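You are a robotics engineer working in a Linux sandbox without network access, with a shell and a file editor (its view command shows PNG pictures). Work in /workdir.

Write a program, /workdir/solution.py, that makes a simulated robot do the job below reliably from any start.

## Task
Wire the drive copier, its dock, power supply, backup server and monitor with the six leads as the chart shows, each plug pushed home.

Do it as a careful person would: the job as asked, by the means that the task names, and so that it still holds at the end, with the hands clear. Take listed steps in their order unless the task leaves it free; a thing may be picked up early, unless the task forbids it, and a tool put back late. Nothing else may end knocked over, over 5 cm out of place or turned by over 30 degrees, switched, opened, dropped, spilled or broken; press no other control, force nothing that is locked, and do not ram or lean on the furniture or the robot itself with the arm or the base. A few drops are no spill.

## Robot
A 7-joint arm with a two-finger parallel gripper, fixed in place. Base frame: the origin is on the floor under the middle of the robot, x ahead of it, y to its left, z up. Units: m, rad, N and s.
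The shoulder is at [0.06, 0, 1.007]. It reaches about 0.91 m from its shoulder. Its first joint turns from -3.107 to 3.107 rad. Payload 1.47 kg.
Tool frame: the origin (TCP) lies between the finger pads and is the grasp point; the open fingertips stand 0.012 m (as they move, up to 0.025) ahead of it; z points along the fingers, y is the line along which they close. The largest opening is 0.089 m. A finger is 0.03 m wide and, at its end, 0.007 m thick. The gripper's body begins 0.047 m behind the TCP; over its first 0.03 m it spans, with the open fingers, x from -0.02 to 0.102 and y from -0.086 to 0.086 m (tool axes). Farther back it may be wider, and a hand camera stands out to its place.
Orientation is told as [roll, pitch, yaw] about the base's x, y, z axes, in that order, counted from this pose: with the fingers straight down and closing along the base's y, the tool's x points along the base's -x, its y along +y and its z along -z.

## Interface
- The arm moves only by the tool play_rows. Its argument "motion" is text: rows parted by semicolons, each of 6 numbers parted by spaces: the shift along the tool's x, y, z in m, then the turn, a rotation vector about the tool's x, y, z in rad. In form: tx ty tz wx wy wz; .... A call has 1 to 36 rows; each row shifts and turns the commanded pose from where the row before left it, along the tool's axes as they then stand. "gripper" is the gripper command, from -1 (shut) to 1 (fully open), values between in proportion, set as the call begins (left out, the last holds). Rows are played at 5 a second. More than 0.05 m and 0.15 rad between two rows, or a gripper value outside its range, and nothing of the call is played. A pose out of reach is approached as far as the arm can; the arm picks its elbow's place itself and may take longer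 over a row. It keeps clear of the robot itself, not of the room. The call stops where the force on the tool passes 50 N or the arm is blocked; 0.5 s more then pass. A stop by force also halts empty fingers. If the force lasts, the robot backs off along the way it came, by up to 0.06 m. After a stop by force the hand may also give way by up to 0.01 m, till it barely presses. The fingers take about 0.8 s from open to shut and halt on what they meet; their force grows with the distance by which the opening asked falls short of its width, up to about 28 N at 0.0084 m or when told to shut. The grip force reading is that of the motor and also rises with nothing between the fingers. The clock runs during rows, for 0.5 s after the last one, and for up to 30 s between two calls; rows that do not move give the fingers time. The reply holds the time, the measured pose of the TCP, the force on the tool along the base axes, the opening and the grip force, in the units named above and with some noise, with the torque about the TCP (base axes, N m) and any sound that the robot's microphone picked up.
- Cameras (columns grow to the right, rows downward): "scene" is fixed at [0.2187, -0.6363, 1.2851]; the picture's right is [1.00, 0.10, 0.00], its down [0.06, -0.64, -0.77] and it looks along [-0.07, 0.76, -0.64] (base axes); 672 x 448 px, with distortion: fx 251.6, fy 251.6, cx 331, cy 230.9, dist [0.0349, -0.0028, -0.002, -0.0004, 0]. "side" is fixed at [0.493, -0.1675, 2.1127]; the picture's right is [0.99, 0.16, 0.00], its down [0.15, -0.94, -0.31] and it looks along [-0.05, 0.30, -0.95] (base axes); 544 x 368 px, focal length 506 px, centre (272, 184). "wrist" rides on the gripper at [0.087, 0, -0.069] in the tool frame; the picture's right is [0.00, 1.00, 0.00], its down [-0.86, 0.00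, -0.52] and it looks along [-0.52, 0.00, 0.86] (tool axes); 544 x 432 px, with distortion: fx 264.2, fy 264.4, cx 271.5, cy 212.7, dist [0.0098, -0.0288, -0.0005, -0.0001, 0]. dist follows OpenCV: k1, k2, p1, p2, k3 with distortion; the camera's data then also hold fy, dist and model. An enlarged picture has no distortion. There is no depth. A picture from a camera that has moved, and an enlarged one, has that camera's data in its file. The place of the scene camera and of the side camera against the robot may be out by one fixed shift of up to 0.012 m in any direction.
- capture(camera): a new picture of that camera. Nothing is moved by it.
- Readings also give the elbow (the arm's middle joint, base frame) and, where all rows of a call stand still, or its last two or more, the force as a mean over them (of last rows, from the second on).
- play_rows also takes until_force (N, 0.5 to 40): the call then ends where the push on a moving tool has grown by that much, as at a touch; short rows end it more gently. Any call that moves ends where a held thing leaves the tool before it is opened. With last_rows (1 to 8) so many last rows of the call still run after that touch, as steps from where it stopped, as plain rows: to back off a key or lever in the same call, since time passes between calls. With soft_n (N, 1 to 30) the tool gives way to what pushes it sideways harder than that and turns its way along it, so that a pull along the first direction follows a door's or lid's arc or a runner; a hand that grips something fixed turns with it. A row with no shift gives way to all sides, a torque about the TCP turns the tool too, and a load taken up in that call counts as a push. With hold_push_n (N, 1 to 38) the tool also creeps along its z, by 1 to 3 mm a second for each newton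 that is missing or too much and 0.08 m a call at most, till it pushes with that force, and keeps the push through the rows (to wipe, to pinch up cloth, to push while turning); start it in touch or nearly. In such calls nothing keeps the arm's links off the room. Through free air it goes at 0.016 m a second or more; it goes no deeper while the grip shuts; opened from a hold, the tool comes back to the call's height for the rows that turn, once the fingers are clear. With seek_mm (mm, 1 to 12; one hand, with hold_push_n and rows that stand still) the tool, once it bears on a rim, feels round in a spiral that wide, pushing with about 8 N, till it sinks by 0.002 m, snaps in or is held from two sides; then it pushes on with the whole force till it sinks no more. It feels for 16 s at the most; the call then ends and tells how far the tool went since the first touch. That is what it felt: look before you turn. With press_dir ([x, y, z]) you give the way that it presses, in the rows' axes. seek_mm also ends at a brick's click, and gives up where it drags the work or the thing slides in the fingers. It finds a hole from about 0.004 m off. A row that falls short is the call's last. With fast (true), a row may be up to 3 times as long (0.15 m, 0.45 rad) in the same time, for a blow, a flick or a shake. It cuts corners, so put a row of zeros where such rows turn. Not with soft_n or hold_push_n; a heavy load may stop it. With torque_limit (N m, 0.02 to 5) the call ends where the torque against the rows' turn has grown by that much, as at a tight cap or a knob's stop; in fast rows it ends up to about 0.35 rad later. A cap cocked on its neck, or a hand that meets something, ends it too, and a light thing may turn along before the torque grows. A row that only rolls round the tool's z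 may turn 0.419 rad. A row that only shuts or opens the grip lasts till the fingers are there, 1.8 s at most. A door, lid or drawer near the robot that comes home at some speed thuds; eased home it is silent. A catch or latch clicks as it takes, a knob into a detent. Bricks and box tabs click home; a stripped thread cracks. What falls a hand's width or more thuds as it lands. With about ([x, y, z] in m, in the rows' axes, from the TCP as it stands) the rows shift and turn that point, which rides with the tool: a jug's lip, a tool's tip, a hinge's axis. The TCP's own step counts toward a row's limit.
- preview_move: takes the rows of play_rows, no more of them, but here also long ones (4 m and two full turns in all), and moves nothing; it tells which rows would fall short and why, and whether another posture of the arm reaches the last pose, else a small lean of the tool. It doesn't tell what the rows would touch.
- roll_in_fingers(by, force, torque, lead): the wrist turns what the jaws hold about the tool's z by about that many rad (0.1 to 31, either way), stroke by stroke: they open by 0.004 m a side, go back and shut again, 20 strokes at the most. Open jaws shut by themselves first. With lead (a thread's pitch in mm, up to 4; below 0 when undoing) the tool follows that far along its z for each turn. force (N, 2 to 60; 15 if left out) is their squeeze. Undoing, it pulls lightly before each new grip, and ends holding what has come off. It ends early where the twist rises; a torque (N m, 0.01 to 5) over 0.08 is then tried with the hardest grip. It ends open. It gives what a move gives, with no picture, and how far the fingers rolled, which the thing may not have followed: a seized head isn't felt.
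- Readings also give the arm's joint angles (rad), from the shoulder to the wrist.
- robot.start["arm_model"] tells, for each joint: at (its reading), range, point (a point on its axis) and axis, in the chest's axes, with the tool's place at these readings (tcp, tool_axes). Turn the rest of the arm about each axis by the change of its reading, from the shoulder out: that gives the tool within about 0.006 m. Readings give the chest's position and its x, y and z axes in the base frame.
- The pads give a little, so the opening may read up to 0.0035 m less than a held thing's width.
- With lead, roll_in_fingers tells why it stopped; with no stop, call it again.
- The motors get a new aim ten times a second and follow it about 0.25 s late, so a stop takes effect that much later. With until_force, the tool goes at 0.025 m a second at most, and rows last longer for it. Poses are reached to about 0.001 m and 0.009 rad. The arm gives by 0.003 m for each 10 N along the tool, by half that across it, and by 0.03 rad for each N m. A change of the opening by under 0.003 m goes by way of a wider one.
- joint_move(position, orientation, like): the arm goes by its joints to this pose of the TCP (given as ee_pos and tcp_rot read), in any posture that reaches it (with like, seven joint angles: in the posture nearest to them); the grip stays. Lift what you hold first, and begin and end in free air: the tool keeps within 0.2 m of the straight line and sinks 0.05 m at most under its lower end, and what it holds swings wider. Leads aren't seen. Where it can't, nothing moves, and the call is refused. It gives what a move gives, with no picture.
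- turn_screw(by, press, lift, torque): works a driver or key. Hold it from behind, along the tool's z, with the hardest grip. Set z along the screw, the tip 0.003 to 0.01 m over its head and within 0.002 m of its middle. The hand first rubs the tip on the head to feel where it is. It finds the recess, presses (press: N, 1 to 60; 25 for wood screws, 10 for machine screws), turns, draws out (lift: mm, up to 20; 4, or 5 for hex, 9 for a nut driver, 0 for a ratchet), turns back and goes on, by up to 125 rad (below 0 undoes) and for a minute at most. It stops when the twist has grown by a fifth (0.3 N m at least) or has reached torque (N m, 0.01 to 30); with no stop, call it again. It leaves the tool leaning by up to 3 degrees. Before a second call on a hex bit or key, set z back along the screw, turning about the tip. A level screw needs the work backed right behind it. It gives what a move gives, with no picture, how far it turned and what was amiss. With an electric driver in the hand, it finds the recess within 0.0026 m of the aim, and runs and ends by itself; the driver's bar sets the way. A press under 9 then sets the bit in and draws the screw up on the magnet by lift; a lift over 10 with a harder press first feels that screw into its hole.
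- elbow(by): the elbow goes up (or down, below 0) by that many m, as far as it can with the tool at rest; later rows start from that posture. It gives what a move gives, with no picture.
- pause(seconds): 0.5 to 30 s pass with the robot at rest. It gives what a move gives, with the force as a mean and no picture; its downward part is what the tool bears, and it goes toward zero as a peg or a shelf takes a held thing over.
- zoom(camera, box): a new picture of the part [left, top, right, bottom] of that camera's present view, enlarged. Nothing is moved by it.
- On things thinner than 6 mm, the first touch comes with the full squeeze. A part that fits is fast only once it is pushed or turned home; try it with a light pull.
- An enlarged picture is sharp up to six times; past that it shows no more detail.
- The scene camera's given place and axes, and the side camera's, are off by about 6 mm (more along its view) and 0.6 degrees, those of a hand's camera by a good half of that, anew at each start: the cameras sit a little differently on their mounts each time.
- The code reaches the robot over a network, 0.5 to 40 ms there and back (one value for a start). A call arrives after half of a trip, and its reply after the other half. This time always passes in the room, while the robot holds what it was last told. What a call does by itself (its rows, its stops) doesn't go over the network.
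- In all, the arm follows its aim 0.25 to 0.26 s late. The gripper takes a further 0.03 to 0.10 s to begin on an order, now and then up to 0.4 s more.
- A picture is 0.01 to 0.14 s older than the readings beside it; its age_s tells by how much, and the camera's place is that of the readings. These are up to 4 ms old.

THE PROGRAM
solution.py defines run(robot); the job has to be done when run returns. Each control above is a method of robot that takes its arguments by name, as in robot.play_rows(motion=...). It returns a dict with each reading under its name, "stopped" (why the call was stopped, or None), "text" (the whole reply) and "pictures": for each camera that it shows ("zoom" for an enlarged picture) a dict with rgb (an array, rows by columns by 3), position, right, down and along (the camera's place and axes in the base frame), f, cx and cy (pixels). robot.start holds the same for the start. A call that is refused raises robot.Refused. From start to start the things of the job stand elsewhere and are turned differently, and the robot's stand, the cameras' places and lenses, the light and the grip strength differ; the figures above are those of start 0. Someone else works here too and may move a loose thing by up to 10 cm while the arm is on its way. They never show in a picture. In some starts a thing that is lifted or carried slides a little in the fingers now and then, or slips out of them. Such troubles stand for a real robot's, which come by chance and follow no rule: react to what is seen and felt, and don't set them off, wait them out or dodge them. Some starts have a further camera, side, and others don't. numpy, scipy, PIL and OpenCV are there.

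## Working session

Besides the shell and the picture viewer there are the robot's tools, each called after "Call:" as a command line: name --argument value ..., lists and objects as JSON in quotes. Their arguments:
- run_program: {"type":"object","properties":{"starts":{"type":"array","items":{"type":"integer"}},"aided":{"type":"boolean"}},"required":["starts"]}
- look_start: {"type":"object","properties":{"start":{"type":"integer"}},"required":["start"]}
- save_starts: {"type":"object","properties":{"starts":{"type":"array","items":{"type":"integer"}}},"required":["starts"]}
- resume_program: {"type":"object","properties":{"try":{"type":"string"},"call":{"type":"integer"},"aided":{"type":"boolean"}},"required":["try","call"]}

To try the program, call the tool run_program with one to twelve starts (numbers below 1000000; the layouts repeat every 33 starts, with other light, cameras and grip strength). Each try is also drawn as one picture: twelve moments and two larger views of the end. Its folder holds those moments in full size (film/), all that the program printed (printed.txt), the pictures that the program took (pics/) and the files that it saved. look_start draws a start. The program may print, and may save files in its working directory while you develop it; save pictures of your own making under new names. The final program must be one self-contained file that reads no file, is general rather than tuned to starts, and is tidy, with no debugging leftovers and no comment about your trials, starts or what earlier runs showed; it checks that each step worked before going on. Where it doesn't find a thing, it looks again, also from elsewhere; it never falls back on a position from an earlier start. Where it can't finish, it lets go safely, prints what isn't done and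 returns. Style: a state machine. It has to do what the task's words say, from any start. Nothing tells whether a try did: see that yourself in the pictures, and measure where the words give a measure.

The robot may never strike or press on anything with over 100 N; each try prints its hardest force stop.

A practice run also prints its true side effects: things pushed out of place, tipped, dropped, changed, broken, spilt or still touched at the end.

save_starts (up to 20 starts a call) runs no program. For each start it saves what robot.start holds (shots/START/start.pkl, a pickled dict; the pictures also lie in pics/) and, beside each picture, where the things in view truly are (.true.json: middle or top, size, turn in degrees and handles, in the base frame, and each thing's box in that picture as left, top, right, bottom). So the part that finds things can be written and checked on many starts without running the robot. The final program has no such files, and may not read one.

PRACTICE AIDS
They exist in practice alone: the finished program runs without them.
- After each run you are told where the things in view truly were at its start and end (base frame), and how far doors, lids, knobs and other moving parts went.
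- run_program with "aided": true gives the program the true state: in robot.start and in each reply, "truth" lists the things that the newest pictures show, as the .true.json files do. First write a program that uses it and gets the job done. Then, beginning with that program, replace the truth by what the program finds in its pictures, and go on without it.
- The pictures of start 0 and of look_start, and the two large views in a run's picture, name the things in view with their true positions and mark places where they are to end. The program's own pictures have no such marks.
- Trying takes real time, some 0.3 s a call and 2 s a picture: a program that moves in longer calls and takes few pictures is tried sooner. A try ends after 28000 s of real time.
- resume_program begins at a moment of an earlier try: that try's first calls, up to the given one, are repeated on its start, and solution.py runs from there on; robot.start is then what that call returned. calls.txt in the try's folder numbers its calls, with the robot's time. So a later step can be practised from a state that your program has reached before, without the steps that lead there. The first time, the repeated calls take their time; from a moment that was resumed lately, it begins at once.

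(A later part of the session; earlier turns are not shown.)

```bash
cd /workdir && cat src/g_job.py
```

```text
# ---------------------------------------------------------------- the job

# How far a plug may be from where it is expected, in its own axes: shifts, then turns.
LYING = np.array([0.004, 0.004, 0.002, 0.06, 0.10, 0.15])
SLIDING = np.array([0.004, 0.0007, 0.004, 0.01, 0.12, 0.015])
SEATED = np.array([0.003, 0.001, 0.0005, 0.03, 0.08, 0.12])

# Other things being equal, the leads go in this order, so that finished loops seldom cover loose leads.
ORDER = ("red", "white", "purple", "black", "yellow", "green")
PORTS = {port: colour for colour, ports in CHART.items() for port in ports}
LOOP_DEPTH = 0.195

# How much higher than its socket each further push of a plug comes in.
PUSHES = (0.0, 0.0, -0.0035, 0.0035)
MOST_TRIES, MOST_CHECKS = 14, 7


class Job:
    """The state machine. Each state is a method that gives the next state, or None at the end."""

    def __init__(self, robot):
        self.hand = Hand(robot)
        self.devices, self.row = None, None
        self.seated, self.seats, self.sheets, self.loose = set(), {}, [], {}
        self.tries, self.pulls, self.snags, self.tips = Counter(), Counter(), Counter(), Counter()
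        self.failed = {colour: [] for colour in CHART}
        self.searches, self.checks, self.pushes, self.way = 0, 0, 0, []
        self.port, self.plug, self.felt, self.room, self.plan, self.held = (None,) * 6

    # What is known of the bench

    def socket(self, port):
        return self.devices[port[0]].socket(port[1])

    def plug_at_home(self, port):
        return Plug(PORTS[port], self.socket(port) - HALF_BODY * self.row.inward, level_axes(self.row.yaw))

    def free_ports(self, colour):
        return [port for port in CHART[colour] if port not in self.seated]

    def room_around(self, plug):
        return Room(self.row, [self.row.to_row(self.socket(port))[0] for port in self.seated],
                    [other for plugs in self.loose.values() for other in plugs if other is not plug])

    def planner(self, sheets):
        return Planner(self.hand.chain, self.room, sheets, self.plug, self.socket(self.port), self.failed[self.plug.colour])

    def is_seated(self, plug, view):
        """Whether what seems to lie on the bench is a plug in its socket."""
        seen = [view.on_plane(view.project(self.plug_at_home(port).middle), plug.middle, UP)[0]
                for port in CHART[plug.colour] if port in self.seated]
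        return any(np.linalg.norm(point - plug.middle) < 0.018 for point in seen)

    def loose_plugs(self, sheets, colour):
        return distinct([plug for sheet in sheets for plug in sheet.plugs(colour) if not self.is_seated(plug, sheet.view)])

    def scan(self, places, reach, distance, tilts):
        """Looks over the bench from above these places along the row, and notes the loose plugs."""
        hand, row, self.sheets = self.hand, self.row, []
        for place in sorted(places, key=lambda place: abs(place - row.to_row(hand.position)[0])):
            target = row.from_row(np.array([place, -0.145, 0]))
            if hand.perch(target, distance, row.yaw + deg([0, 15, -15]), deg(tilts)):
                for side in (-1, 1):
                    box = np.array(list(product((place, place + side * reach), (-0.32, 0.02), [0])))
                    self.sheets.append(Sheet(hand.look(row.from_row(box)), row))
        self.loose = {colour: self.loose_plugs(self.sheets, colour)[:len(self.free_ports(colour))]
                      for colour in CHART if self.free_ports(colour)}

    def next_plug(self, colour):
        """The lead's plug that goes next, with its socket, such that its loop won't cross itself."""
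        plugs, ports = self.loose[colour], self.free_ports(colour)
        if len(plugs) == 1:
            return plugs[0], min(ports, key=lambda port: np.linalg.norm(self.socket(port) - plugs[0].middle) + self.tries[port] // 7)
        left = plugs[0].axes[:, 1] + plugs[1].axes[:, 1]
        pairs = zip(sorted(plugs, key=lambda plug: -plug.middle @ left), ports)
        return min(pairs, key=lambda pair: self.tries[pair[1]] // 5 - pair[0].middle @ self.row.inward)

    def urgency(self, colour):
        """Lower for a lead that is begun, that lies free, and whose loop won't come down on other plugs."""
        setbacks = len(self.failed[colour])
        if len(self.free_ports(colour)) == 1:
            return 3 * setbacks - 12
        left, right = (self.row.to_row(self.socket(port))[0] for port in CHART[colour])
        angles = np.linspace(0, np.pi, 60)
        loop = self.row.from_row(np.c_[(left + right + (right - left) * np.cos(angles)) / 2, -LOOP_DEPTH * np.sin(angles), 0 * angles])
        others = [plug for other in other_leads(colour) for plug in self.loose.get(other, [])]
        gaps = [min(np.linalg.norm(loop - plug.middle + back * plug.axes[:, 0], axis=1).min() for back in (0, 0.035)) for plug in others]
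        return (1.2 * ORDER.index(colour) + 2 * np.sum(np.exp(-(np.array(gaps) / 0.035) ** 2)) + 1.5 * setbacks
                + 2 * sum(entanglement(self.sheets, plug) for plug in self.loose[colour]))

    # What is in the hand

    def holds(self, plug):
        """Whether the fingers stand as they do on this plug. A square one may be held across its corners."""
        widest = plug.width * np.sqrt(2) if plug.width == plug.height else plug.width
        slack = 0.0009 if 0 < abs(plug.width - plug.height) < 0.003 else 0.0014
        return plug.width - slack < self.hand.width < widest + slack

    def plug_in_hand(self):
        return self.held.at(self.hand.position + self.hand.axes @ self.held.middle, self.hand.axes @ self.held.axes)

    def measure_in_hand(self):
        """The held plug in the tool's axes, as the hand's camera sees it."""
        hand, plug = self.hand, self.plug_in_hand()
        view = hand.look(plug.surroundings(0.03))
        plug.width += (hand.width - plug.width) * (1 - 2 * plug.rounding / plug.width) * (hand.width > plug.width + 0.001) - 0.0003
        guesses = [plug.at(plug.middle + slide * plug.axes[:, 0], plug.axes) for slide in (0, -0.006, 0.006)]
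        seen = between_pads(max(guesses, key=lambda guess: guess.refine([view], SLIDING)), hand.position, hand.axes)
        seen.width = self.held.width
        return seen

    def goes(self, poses):
        """Carries the plug through the poses; stops where the lead tugs or the plug is lost."""
        hand = self.hand
        for position, axes in poses:
            self.way.append((hand.position, hand.axes))
            if not hand.move(position, axes, step=0.02, until_force=min(4 + 2 * self.snags[self.port], 12)) or hand.width < 0.006:
                return False
        return True

    def let_go(self):
        hand = self.hand
        hand.open(max(hand.width + 0.008, self.plan.grasp.opening))
        if abs(hand.axes[2, 1]) > 0.3:
            hand.move(hand.position - 0.035 * hand.axes[:, 2], step=0.005, still=0)
        hand.move(hand.position + 0.07 * UP, step=0.015, still=0)

    def pose_before_socket(self, gap):
        axes = self.plan.socket_axes
        tip = self.socket(self.port) - gap * self.row.inward + PUSHES[self.pushes] * UP
        return pose_holding(self.held, tip - (HALF_BODY + self.plug.tip) * axes[:, 0], axes)

    def press(self, rows, force, **options):
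        """Presses the held plug toward the devices; tells whether it snapped in."""
        self.hand.heard("snap")
        self.hand.play(rows, hold_push_n=force, press_dir=(self.hand.axes.T @ self.row.inward).tolist(), **options)
        return self.hand.heard("snap")

    def rock_home(self):
        """Presses a plug that is part of the way in, and rocks it about its nose."""
        swings = [np.r_[0, 0, 0, deg(1.5) * self.held.axes[:, axis] * way]
                  for axis in (1, 2) for way in (1, 1, -1, -1, -1, -1, 1, 1)]
        nose = self.held.middle + HALF_BODY * self.held.axes[:, 0]
        return self.press([STILL] * 5, 28) or self.press([STILL] * 3 + swings + [STILL] * 2, 28, about=nose.tolist())

    # The states

    def find_row(self):
        self.searches += 1
        copier = find_copier(self.hand)
        self.devices = None if copier is None else map_fronts(self.hand, copier)
        if self.devices is None:
            return self.find_row if self.searches < 3 else self.finish
        self.row = self.devices["copier"]
        return self.survey

    def survey(self):
        if self.hand.heard("pop") or len(self.seated) == len(PORTS):
            return self.verify
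        self.scan((-0.27, 0.24), 0.28, 0.42, (15, 5, 25, 35, 45))
        return self.choose

    def choose(self):
        """Goes on with a plug that was just laid down; else takes the most urgent lead."""
        place, self.plan = self.plan and self.plan.place, None
        leads = [colour for colour in self.loose if min(self.tries[port] for port in self.free_ports(colour)) < MOST_TRIES]
        if not leads:
            return self.verify
        laid_down = [plug for plug in self.loose[place.colour] if np.linalg.norm(plug.middle - place.middle) < 0.04] if place else []
        colour = min(leads, key=self.urgency)
        if laid_down and self.tries[self.port] < MOST_TRIES:
            self.plug = min(laid_down, key=lambda plug: np.linalg.norm(plug.middle - place.middle))
        elif self.loose[colour]:
            self.plug, self.port = self.next_plug(colour)
        else:
            self.plug, self.port = None, min(self.free_ports(colour), key=self.tries.__getitem__)
        self.tries[self.port] += 1
        return self.inspect if self.plug else self.search

    def search(self):
        """Looks more closely for a missing plug; failing that, plans to draw its lead in from the bench's edge."""
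        colour, tries = PORTS[self.port], self.tries[self.port]
        self.scan(np.array([-0.37, -0.03, 0.31]) + 0.04 * (tries % 3 - 1), 0.21, 0.38, np.roll((15, 30, 5, 45), tries // 2))
        if self.loose[colour]:
            self.plug = self.loose[colour][0]
            return self.inspect
        ends = [end for end in (sheet.outermost(colour) for sheet in self.sheets) if end]
        if ends:
            self.plug = min(ends, key=lambda end: self.row.to_row(end.middle)[1])
            self.room = self.room_around(self.plug)
            self.plan = self.planner(self.sheets).by_cable()
        if self.plan is None:
            self.failed[colour].append(self.socket(self.port))
        return self.grasp if self.plan else self.choose

    def inspect(self):
        """Measures the chosen plug from above and from aslant, and plans how to take it."""
        hand, plug, views, failed = self.hand, self.plug, [], self.failed[self.plug.colour]
        self.room = self.room_around(plug)
        yaws = [plug.yaw, self.row.yaw, yaw_of(plug.middle - hand.chain.shoulder)]
        for distance, tilts in ((0.21, deg([12, 22, 0])), (0.26, deg([45, 53, 36]))):
            if hand.perch(plug.middle, distance, yaws, tilts, lambda *pose: self.room.clearance(*pose, hand.width) > 0.02):
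                views.append(hand.look(plug.surroundings(0.05)))
        sheets = [Sheet(view, self.row) for view in views]
        found = [other for other in self.loose_plugs(sheets, plug.colour) if np.linalg.norm(other.middle - plug.middle) < 0.02]
        if found:
            shapes = sorted((found[0], found[0].rolled()), key=lambda shape: shape.on_side)
            fits = [shape.refine(views, LYING) for shape in shapes]
            known = self.felt is not None and np.linalg.norm(self.felt.middle - plug.middle) < 0.015
            self.plug = shapes[self.felt.on_side if known else int(fits[1] > fits[0] + 0.1)]
        planner, sway = self.planner(sheets[:1] + self.sheets), (-1) ** self.tips[plug.colour]
        limit = 4.3 + 2.5 * self.pulls[plug.colour] - 0.7 * len(failed) - 3 * self.snags[self.port]
        if found:
            self.plan = planner.by_body(limit, sway) or planner.by_cable() or planner.by_body(np.inf, sway) or planner.by_body(12, -sway)
        elif sum(np.linalg.norm(point - plug.middle) < 0.01 for point in failed):
            self.plan = planner.by_cable()
        if self.plan is None:
            failed.append(plug.middle)
        return self.grasp if self.plan else self.survey

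    def grasp(self):
        hand, grasp, by_cable = self.hand, self.plan.grasp, self.plan.pull is not None
        self.felt, self.way = None, []
        hand.open(grasp.opening)
        if not hand.swing(grasp.position + HOVER * UP, grasp.axes, [self.plan.joints]):
            return self.give_up
        hand.move(grasp.position + 0.025 * UP, grasp.axes, step=0.015, still=2)
        hand.move(grasp.position - 0.002 * by_cable * UP, grasp.axes, step=0.003, until_force=3)
        if hand.position[2] - grasp.position[2] > (0.002 if by_cable else 0.005):
            return self.give_up
        if hand.reply["stopped"] and not by_cable:
            hand.move(hand.position + 0.001 * UP)
        hand.play([STILL] * 5, gripper=-1)
        if by_cable:
            return self.pull_cable if 0.0012 < hand.width < 0.0075 else self.give_up
        self.held = between_pads(self.plug, hand.position, hand.axes, grasp.style.along)
        if self.holds(self.plug):
            return self.carry
        if self.holds(self.plug.rolled()):
            self.felt = self.plug.rolled()
        return self.carry if self.felt is None and self.plan.place is not None and hand.width > 0.008 else self.give_up

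    def give_up(self):
        if self.felt is None:
            self.failed[self.plug.colour].append(self.plan.grasp.position)
        self.let_go()
        self.plan = None
        return self.survey

    def pull_cable(self):
        """Draws a plug into the open by its cable."""
        hand, start = self.hand, self.hand.position
        hand.move(start + DRAG_HEIGHT * UP, step=0.005, until_force=4)
        hand.move(start + DRAG_HEIGHT * UP + self.plan.pull, step=0.005, until_force=4)
        hand.move(np.r_[hand.position[:2], start[2] + 0.002], step=0.003, until_force=3)
        self.pulls[self.plug.colour] += 1
        self.let_go()
        return self.survey

    def carry(self):
        hand, place = self.hand, self.plan.place
        goal = (self.socket(self.port), self.plan.socket_axes) if place is None else (place.middle, level_axes(place.yaw))
        if not self.goes(way_aloft(self.room, self.held, hand.position, hand.axes, *goal)):
            self.snags[self.port] += hand.width > 0.006
            return self.put_back
        self.pushes = 0
        return self.align if place is None else self.lay_down

    def lay_down(self):
        hand, place = self.hand, self.plan.place
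        self.goes([pose_holding(self.held, place.middle + 0.015 * UP, place.axes)])
        hand.move(*pose_holding(self.held, place.middle + 0.0005 * UP, place.axes), step=0.003, until_force=3)
        self.tips[place.colour] += place.on_side
        self.let_go()
        return self.survey

    def put_back(self):
        """Takes a plug that can't go on back the way it came, and sets it down."""
        hand = self.hand
        for position, axes in reversed(self.way[1:4]):
            if hand.width < 0.006 or not hand.move(position, axes, step=0.02, until_force=6):
                break
        if hand.width > 0.006:
            drop = self.plug_in_hand().middle[2] - self.plug.height / 2 - self.row.foot[2]
            hand.move(hand.position - drop * UP, step=0.004, until_force=3)
        return self.give_up

    def align(self):
        """Brings the plug before its socket and makes up for any slide in the fingers."""
        if not self.goes([self.pose_before_socket(0.022)]):
            return self.put_back
        self.hand.settle()
        held, seen = self.held, self.measure_in_hand()
        slide, _, rise = held.axes.T @ (seen.middle + HALF_BODY * (seen.axes[:, 0] - held.axes[:, 0]) - held.middle)
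        if seen.fit > 0.55:
            moved = abs(rise) > 0.0035 or np.linalg.norm(turn_vector(seen.axes @ held.axes.T)) > deg(10)
            self.held = seen if moved or self.pushes == 1 else held.at(held.middle + slide * held.axes[:, 0], held.axes)
        return self.push if self.goes([self.pose_before_socket(0.003)]) else self.put_back

    def push(self):
        hand = self.hand
        if self.press([STILL] * 3, 20, seek_mm=5 if self.pushes == 0 else 6):
            return self.release
        gap = (self.plug_at_home(self.port).middle - self.plug_in_hand().middle) @ self.row.inward
        if gap < self.plug.tip - 0.004 and self.rock_home():
            return self.release
        hand.move(hand.position - 0.02 * self.row.inward, step=0.004)
        self.pushes += 1
        return self.align if self.pushes < len(PUSHES) and self.holds(self.plug) else self.put_back

    def release(self):
        hand, colour = self.hand, self.plug.colour
        self.seated.add(self.port)
        self.seats[self.port] = self.plug, self.plan, self.held
        self.failed[colour], self.pulls[colour], self.snags[self.port] = [], 0, 0
        hand.open(max(hand.width, self.plug.width) + 0.008)
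        hand.move(hand.position + 0.06 * UP - 0.04 * self.row.inward, step=0.015, still=0)
        return self.survey

    def gaps_at(self, device):
        """For each of a device's sockets that shows its plug: how far the plug stands out from home."""
        hand, room, gaps = self.hand, self.room_around(None), {}
        ports = [(device.name, label) for label in device.sockets if (device.name, label) in self.seats]
        for tilts, swings in (((15, 25, 35, 45), (0, 20, -20)), ((45, 35, 53), (30, -30, 0))):
            unseen = [port for port in ports if port not in gaps]
            if unseen and hand.perch(device.foot + SOCKET_HEIGHT * UP - 0.02 * device.inward, 0.27, device.yaw + deg(swings),
                                     deg(tilts), lambda *pose: room.clearance(*pose, hand.width) > 0.02):
                for port in unseen:
                    home = self.plug_at_home(port)
                    view = hand.look(home.surroundings(0.032))
                    guesses = [home.at(home.middle - gap * device.inward, home.axes) for gap in (0.0, 0.005, 0.01)]
                    plug = max(guesses, key=lambda guess: guess.refine([view], SEATED))
                    if plug.fit > 0.45:
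                        gaps[port] = (home.middle - plug.middle) @ device.inward
        return gaps

    def verify(self):
        """Looks at every plug that was put in, to see that it still is home."""
        self.checks += 1
        devices = sorted(self.devices.values(), key=lambda device: device.place)
        gaps = {port: gap for device in devices for port, gap in self.gaps_at(device).items()}
        self.seated, self.plan = {port for port, gap in gaps.items() if gap < 0.0025}, None
        if self.checks >= MOST_CHECKS:
            return self.finish
        if gaps.keys() - self.seated:
            self.port = max(gaps, key=gaps.get)
            return self.reseat
        pending = [port for port in PORTS if port not in self.seated and self.tries[port] < MOST_TRIES]
        return self.survey if pending else self.finish

    def reseat(self):
        """Takes hold of a plug that stands out of its socket and pushes it home again."""
        hand = self.hand
        self.plug, self.plan, self.held = self.seats[self.port]
        position, axes = pose_holding(self.held, self.plug_at_home(self.port).middle - 0.007 * self.row.inward, self.plan.socket_axes)
        hand.open(self.plug.width + 0.014)
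        if hand.swing(position + HOVER * UP - 0.03 * self.row.inward, axes):
            if hand.move(position, axes, step=0.004, until_force=3):
                hand.play([STILL] * 5, gripper=-1)
                if hand.width > 0.008 and not self.press([STILL] * 8, 20):
                    self.rock_home()
            hand.open(self.plug.width + 0.014)
            hand.move(hand.position + 0.06 * UP - 0.04 * self.row.inward, step=0.015, still=0)
        return self.verify

    def finish(self):
        self.hand.rise(self.hand.free_height + 0.05)
        for (device, label), colour in PORTS.items():
            if (device, label) not in self.seated:
                print(f"Not done: the {colour} lead is not in the {device}'s {label} socket.")
        return None


def run(robot):
    state = Job(robot).find_row
    while state is not None:
        state = state()
```

```bash
cd /workdir && cat src/x_dev.py src/x_job.py && ./mk.sh && cat s.py picks.py pushes.py p.py q.py
```

```text
import pickle as _pk, time as _tm, traceback as _tb
np.set_printoptions(suppress=True,linewidth=220,precision=4)
_LOG=[]
def out(*a):
    with open('dev.txt','a') as f: print(*a,file=f)
class Spy:
    def __init__(s,r): s.r=r; s.start=r.start; s.Refused=r.Refused; s.n=0; s.truth=None; s.last=r.start
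    def __getattr__(s,name):
        f=getattr(s.r,name)
        def g(**k):
            import sys
            fr=sys._getframe(1); names=[]
            while fr and len(names)<4 and fr.f_code.co_name not in('run','run0'):
                if fr.f_code.co_name not in('play','<listcomp>','<genexpr>'): names.append(fr.f_code.co_name)
                fr=fr.f_back
            try: r=f(**k)
            except s.Refused as e:
                out('   REFUSED',name,'<'.join(names),str(e)[:300]); raise
            s.n+=1
            if 'truth' in r: s.truth=r['truth']
            if name not in('zoom','capture','preview_move'): s.last=r
            extra=[l[:170] for l in r['text'].split('\n') if l.split(':')[0] not in ('time','ee_pos','tcp_rot','force','ft_torque','width','grip_force','joint angles','elbow','chest position','chest axes','mean force') and 'joints allow' not in l and 'changed by as much' not in l and name not in('zoom','capture')]
            if name in('zoom','capture'):
                _LOG.append((s.n,names,dict(list(r['pictures'].values())[0]),s.last['ee_pos'],s.last['tcp_rot'],s.last['width']))
                out('   #%d'%s.n,name,'<'.join(names),'pic',len(_LOG)-1)
            elif name!='pause':
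                out('   #%d'%s.n,name,'<'.join(names),'t',r['time'],'p',r['ee_pos'],'F',r['force'],'w',r['width'],'q',np.round(r['joint angles'],1),'STOP' if r['stopped'] else '',extra or '')
            return r
        return g
def save(**k): _pk.dump(dict(log=_LOG,**k),open('log.pkl','wb'))
def _f(a,k=1e3,d=1): return '('+' '.join('%.*f'%(d,v*k) for v in np.ravel(a))+')'
def _pl(job,p):
    return '%s %s yaw %.0f pitch %.0f roll %.0f fit %.2f'%(p.colour,_f(job.row.to_row(p.middle)),np.degrees(wrap(p.yaw-job.row.yaw)),np.degrees(np.arcsin(p.axes[2,0])),np.degrees(np.arcsin(p.axes[2,1])),p.fit)+' side'*p.on_side
_mih=Job.measure_in_hand
def _m(self):
    r=_mih(self); h=self.held
    out('  = inhand vs held: d',_f(h.axes.T@(r.middle-h.middle)),'pitch %.1f'%-np.degrees(turn_vector(h.axes.T@r.axes)[1]),'fit %.2f'%r.fit,'w %.1f'%(1e3*self.hand.width)); return r
Job.measure_in_hand=_m
_ga=Job.gaps_at
def _g(self,d):
    r=_ga(self,d); out('  = gaps',d.name,' '.join('%s %.1f'%(k[1],v*1e3) for k,v in r.items())); return r
Job.gaps_at=_g
_rh=Job.rock_home
def _r(self):
    p=self.plug_in_hand(); g=(self.plug_at_home(self.port).middle-p.middle)@self.row.inward; r=_rh(self); out('  = rock from %.1f'%(g*1e3),r); self.story+='k'; return r
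Job.rock_home=_r
_bb=Planner.by_body
def _b(self,limit,sway):
    t=_tm.time(); r=_bb(self,limit,sway); e=entanglement(self.sheets,self.plug)
    if e>0.1 or r is None: out('  = by_body limit %.1f tangle %.2f'%(limit,e),r is not None,'%.0fs'%(_tm.time()-t))
    return r
Planner.by_body=_b
def _truth(job,robot):
    T=getattr(robot,'truth',None)
    if not T: return ''
    T=[t for t in T if t['name']==job.plug.colour+' plug']
    if not T: return ''
    t=min(T,key=lambda t:np.linalg.norm(np.array(t['centre'])-job.plug.middle))
    return ' TRUE %s tilt %s'%(_f(job.row.to_row(np.array(t['centre']))),t.get('tilt'))
def _plan(job):
    pl=job.plan; g=pl.grasp; s=g.style
    out('  = plan tilt %.0f skew %.0f roll %.0f flip %d along %.0f open %.0f cost %.1f'%(*np.degrees([s.tilt,s.skew,s.roll]),s.flipped,1e3*s.along,1e3*g.opening,g.cost),
        'pull at %s by %s'%(_f(job.row.to_row(g.plug.middle)[:2],1e3,0),_f(job.row.to_row(job.row.foot+pl.pull)[:2],1e3,0)) if pl.pull is not None else 'direct' if pl.place is None else 'via '+_pl(job,pl.place))
def run(robot):
    robot=Spy(robot); job=Job(robot); state=job.find_row; marks=[]; t0=_tm.time(); job.story=''; k=-1
    try:
        while state is not None:
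            name=state.__name__; out('STATE',name,'#%d'%robot.n,'pic',len(_LOG),'real %.0f'%(_tm.time()-t0)); marks.append((name,len(_LOG),robot.n))
            state=state(); nxt=state and state.__name__; k+=name=='survey'
            if name=='survey' and nxt=='choose' or name=='search': out('  = loose',' | '.join('%s%s%.0f/%.2f'%(p.colour[0].upper() if p.on_side else p.colour[0],_f(job.row.to_row(p.middle)[:2],1e3,0),np.degrees(wrap(p.yaw-job.row.yaw)),p.fit) for ps in job.loose.values() for p in ps))
            if name=='choose' and nxt=='inspect': out('  = chose',_pl(job,job.plug),job.port)
            if name=='choose' and nxt!='verify': job.story+=' %s%s'%(k,PORTS[job.port][0])
            if name=='search' and nxt=='grasp': _plan(job)
            if name=='inspect':
                if nxt=='grasp': out('  = plug',_pl(job,job.plug),_truth(job,robot)); _plan(job)
                else: job.story+='?'; out('  = no plug or no plan',_pl(job,job.plug))
            if name=='grasp' and nxt=='give_up': out('  = grasp failed w %.1f dz %.1f'%(1e3*job.hand.width,1e3*(job.hand.position[2]-job.plan.grasp.position[2])))
            if name=='push':
                p=job.plug_in_hand(); out('  = nose',_f(job.row.to_row(p.middle+HALF_BODY*p.axes[:,0])-job.row.to_row(job.socket(job.port))),'->',nxt)
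            job.story+={'lay_down':'T' if job.plug and job.plug.on_side else 'L','release':'+','give_up':'x','put_back':'B','push':'p','pull_cable':'C','search':'S','verify':' V','reseat':'R','find_row':'F'}.get(name,'')
    except Exception:
        out(_tb.format_exc()); job.story+=' CRASH'
    out('STORY',len(job.seated),job.story); print(len(job.seated),re.sub(r' \d+\wp\+','.',job.story))
    for l in _LOG: l[2]['rgb']=cv2.imencode('.jpg',l[2]['rgb'],[1,95])[1]
    save(foot=job.row and job.row.foot,yaw=job.row and job.row.yaw,mount=job.hand.mount,marks=marks)
import re
1625 solution.py
import sys,re,glob
# s.py RUN first last [v]: log of the picks first..last (0-based); v adds the calls
run=glob.glob('runs/'+sys.argv[1])[0]; a,b=int(sys.argv[2]),int(sys.argv[3]); v=sys.argv[4] if len(sys.argv)>4 else ''
k=-1; buf=[]; state=''
for l in open(run+'/dev.txt'):
    l=l.rstrip()
    if l.startswith('STATE'):
        state=l.split()[1]
        if state=='survey': k+=1
        if a<=k<=b and (v and state in v or v=='v'): print(l)
        continue
    if not a<=k<=b: continue
    if l.startswith('  = '): print(k,l[4:230])
    elif v and (state in v or v=='v') or 'STOP' in l or 'REFUSED' in l or not l.startswith('   #'):
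        print(re.sub(r' q \[.*?\]','',l)[:260] if 'q' not in v else l[:300])
import sys,re,glob
# picks.py RUNS [all]: one line for each pick that did not go straight in
for run in sorted(glob.glob('runs/'+sys.argv[1])):
    L=open(run+'/dev.txt').read().split('\n'); story={int(re.match(r'\d+',s)[0]):s for s in [l for l in L if l.startswith('STORY')][0].split()[2:] if s[0].isdigit()}
    k=-1; R={}
    for l in L:
        l=l.strip()
        if l.startswith('STATE survey'): k+=1
        r=R.setdefault(k,dict(t='',c=0))
        if l.startswith('= plug'): m=re.search(r'\((\S+) (\S+) (\S+)\) yaw (\S+) pitch (\S+) roll (\S+) fit (\S+)',l); r['t']+='(%.0f %.0f %.0f)y%s p%s f%s '%(float(m[1]),float(m[2]),float(m[3]),m[4],m[5],m[7][1:])+('SIDE ' if 'side' in l else '')
        if l.startswith('= plan'): w=l.split(); r['c']=float(w[15]); r['t']+='t%s'%w[3]+(' s'+w[5])*(w[5]!='0')+' r'*(w[7]!='0')+' f'*(w[9]!='0')+' c%s %s '%(w[15],w[16][0])
        if l.startswith('= grasp failed'): r['t']+=l[15:]+' '
        if l.startswith('#') and 'STOP' in l and 'goes' in l: r['t']+='stop w%.1f '%(1e3*float(re.search(r' w (\S+)',l)[1]))
        if 'heard: pop' in l: r['t']+='POP '
        if 'hardest' in l: r['t']+='FORCE '
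    for k,s in story.items():
        if len(sys.argv)>2 and R[k]['c']>float(sys.argv[2]) or len(sys.argv)==2 and not re.match(r'\d+\w(p+\+|L|C)$',s): print(run.split('start')[1],s,R[k]['t'])
import sys,re,glob
for run in sorted(glob.glob('runs/'+sys.argv[1])):
    k=-1; cur=None; rows=[]
    for l in open(run+'/dev.txt'):
        l=l.strip()
        if l.startswith('STATE survey'): k+=1
        if l.startswith('= chose'): port=l.split("('")[1].replace("', '",'.')[:-2][:12]
        if l.startswith('= plug'): w=l.split(); cur=dict(k=k,txt='%s z%s p%s r%s'%(w[2][0],w[5][:-1],w[9],w[11]),ok=[]); rows.append(cur)
        if cur is None: continue
        if l.startswith('= plan'): w=l.split(); cur['txt']+=' %s t%s s%s |'%(port,w[3],w[5])
        if l.startswith('= inhand'): m=re.search(r'd \((\S+) \S+ (\S+)\) pitch (\S+) fit (\S+)',l); cur['txt']+=' [%s %s %.0f %s]'%(m[1],m[2],float(m[3]),m[4][1:] if m[4][0]=='0' else '1')
        if l.startswith('= nose'): cur['txt']+=' '+l[7:].split(' ->')[0]; cur['ok'].append('release' in l)
    for r in rows:
        if r['ok'] and (len(sys.argv)>2 or not r['ok'][0]): print(run[-3:],r['k'],r['txt'],'OK' if r['ok'][-1] else 'FAIL')
import sys,glob,pickle
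exec(open('final.py').read())
from montage import montage
def loadlog(run):
    D=pickle.load(open(glob.glob('runs/'+run)[0]+'/log.pkl','rb'))
    for l in D['log']: l[2]['rgb']=cv2.imdecode(l[2]['rgb'],1)
    D['row']=Device('copier',D['foot'],D['yaw']); D['views']=[View(l[2],D['mount']) for l in D['log']]
    D['surveys']=[[D['views'][i] for i in range(m[1],n[1])] for m,n in zip(D['marks'],D['marks'][1:]) if m[0]=='survey']
    for i in range(1,len(D['surveys'])): D['surveys'][i]=D['surveys'][i] or D['surveys'][i-1]
    return D
def ortho(c,V,pitch=0.001,u=(-0.6,0.5)):
    P=grid(c.foot+0.006*UP,np.arange(*u,pitch)[:,None]*c.right,-np.arange(-0.03,0.32,pitch)[:,None]*c.inward)
    M=np.zeros(P.shape,np.uint8); best=np.full(P.shape[:2],9.0)
    for v in V:
        im,ok=v.sample(P); d=np.linalg.norm(v.project(P)/v.size-0.5,axis=-1); ok&=d<best; M[ok]=im[ok]; best[ok]=d[ok]
    return M[...,::-1].copy()
if __name__=='__main__':
    # p.py RUN s 1,2,3 (surveys) | p.py RUN p 10,11 (pictures)
    ims=[];names=[]
    for run,kind,idx in zip(*[iter(sys.argv[1:])]*3):
        D=loadlog(run)
        for i in eval('['+idx+']'):
            ims.append(ortho(D['row'],D['surveys'][i],0.00125) if kind=='s' else D['views'][i].rgb[...,::-1]); names.append(run+' '+str(i))
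    montage(ims,'v/a.png',2 if kind=='s' else 4,1 if kind=='s' else 0.8,names)
# q.py RUN k1,k2 ... : the pictures taken in inspect/grasp/align of those picks
from p import *
ims=[];names=[]
for run,idx in zip(*[iter(sys.argv[1:])]*2):
    D=loadlog(run); k=-1
    for m,n in zip(D['marks'],D['marks'][1:]):
        k+=m[0]=='survey'
        if k in eval('['+idx+']') and m[0] in ('inspect','grasp','align'):
            for i in range(m[1],n[1]):
                im=D['views'][i].rgb[...,::-1]; s=330/max(im.shape[:2]); ims.append(cv2.resize(im,None,fx=s,fy=s,interpolation=cv2.INTER_AREA)); names.append('%s/%d %s'%(run[-3:],k,m[0][0]))
montage(ims,'v/a.png',6,1,names)
```

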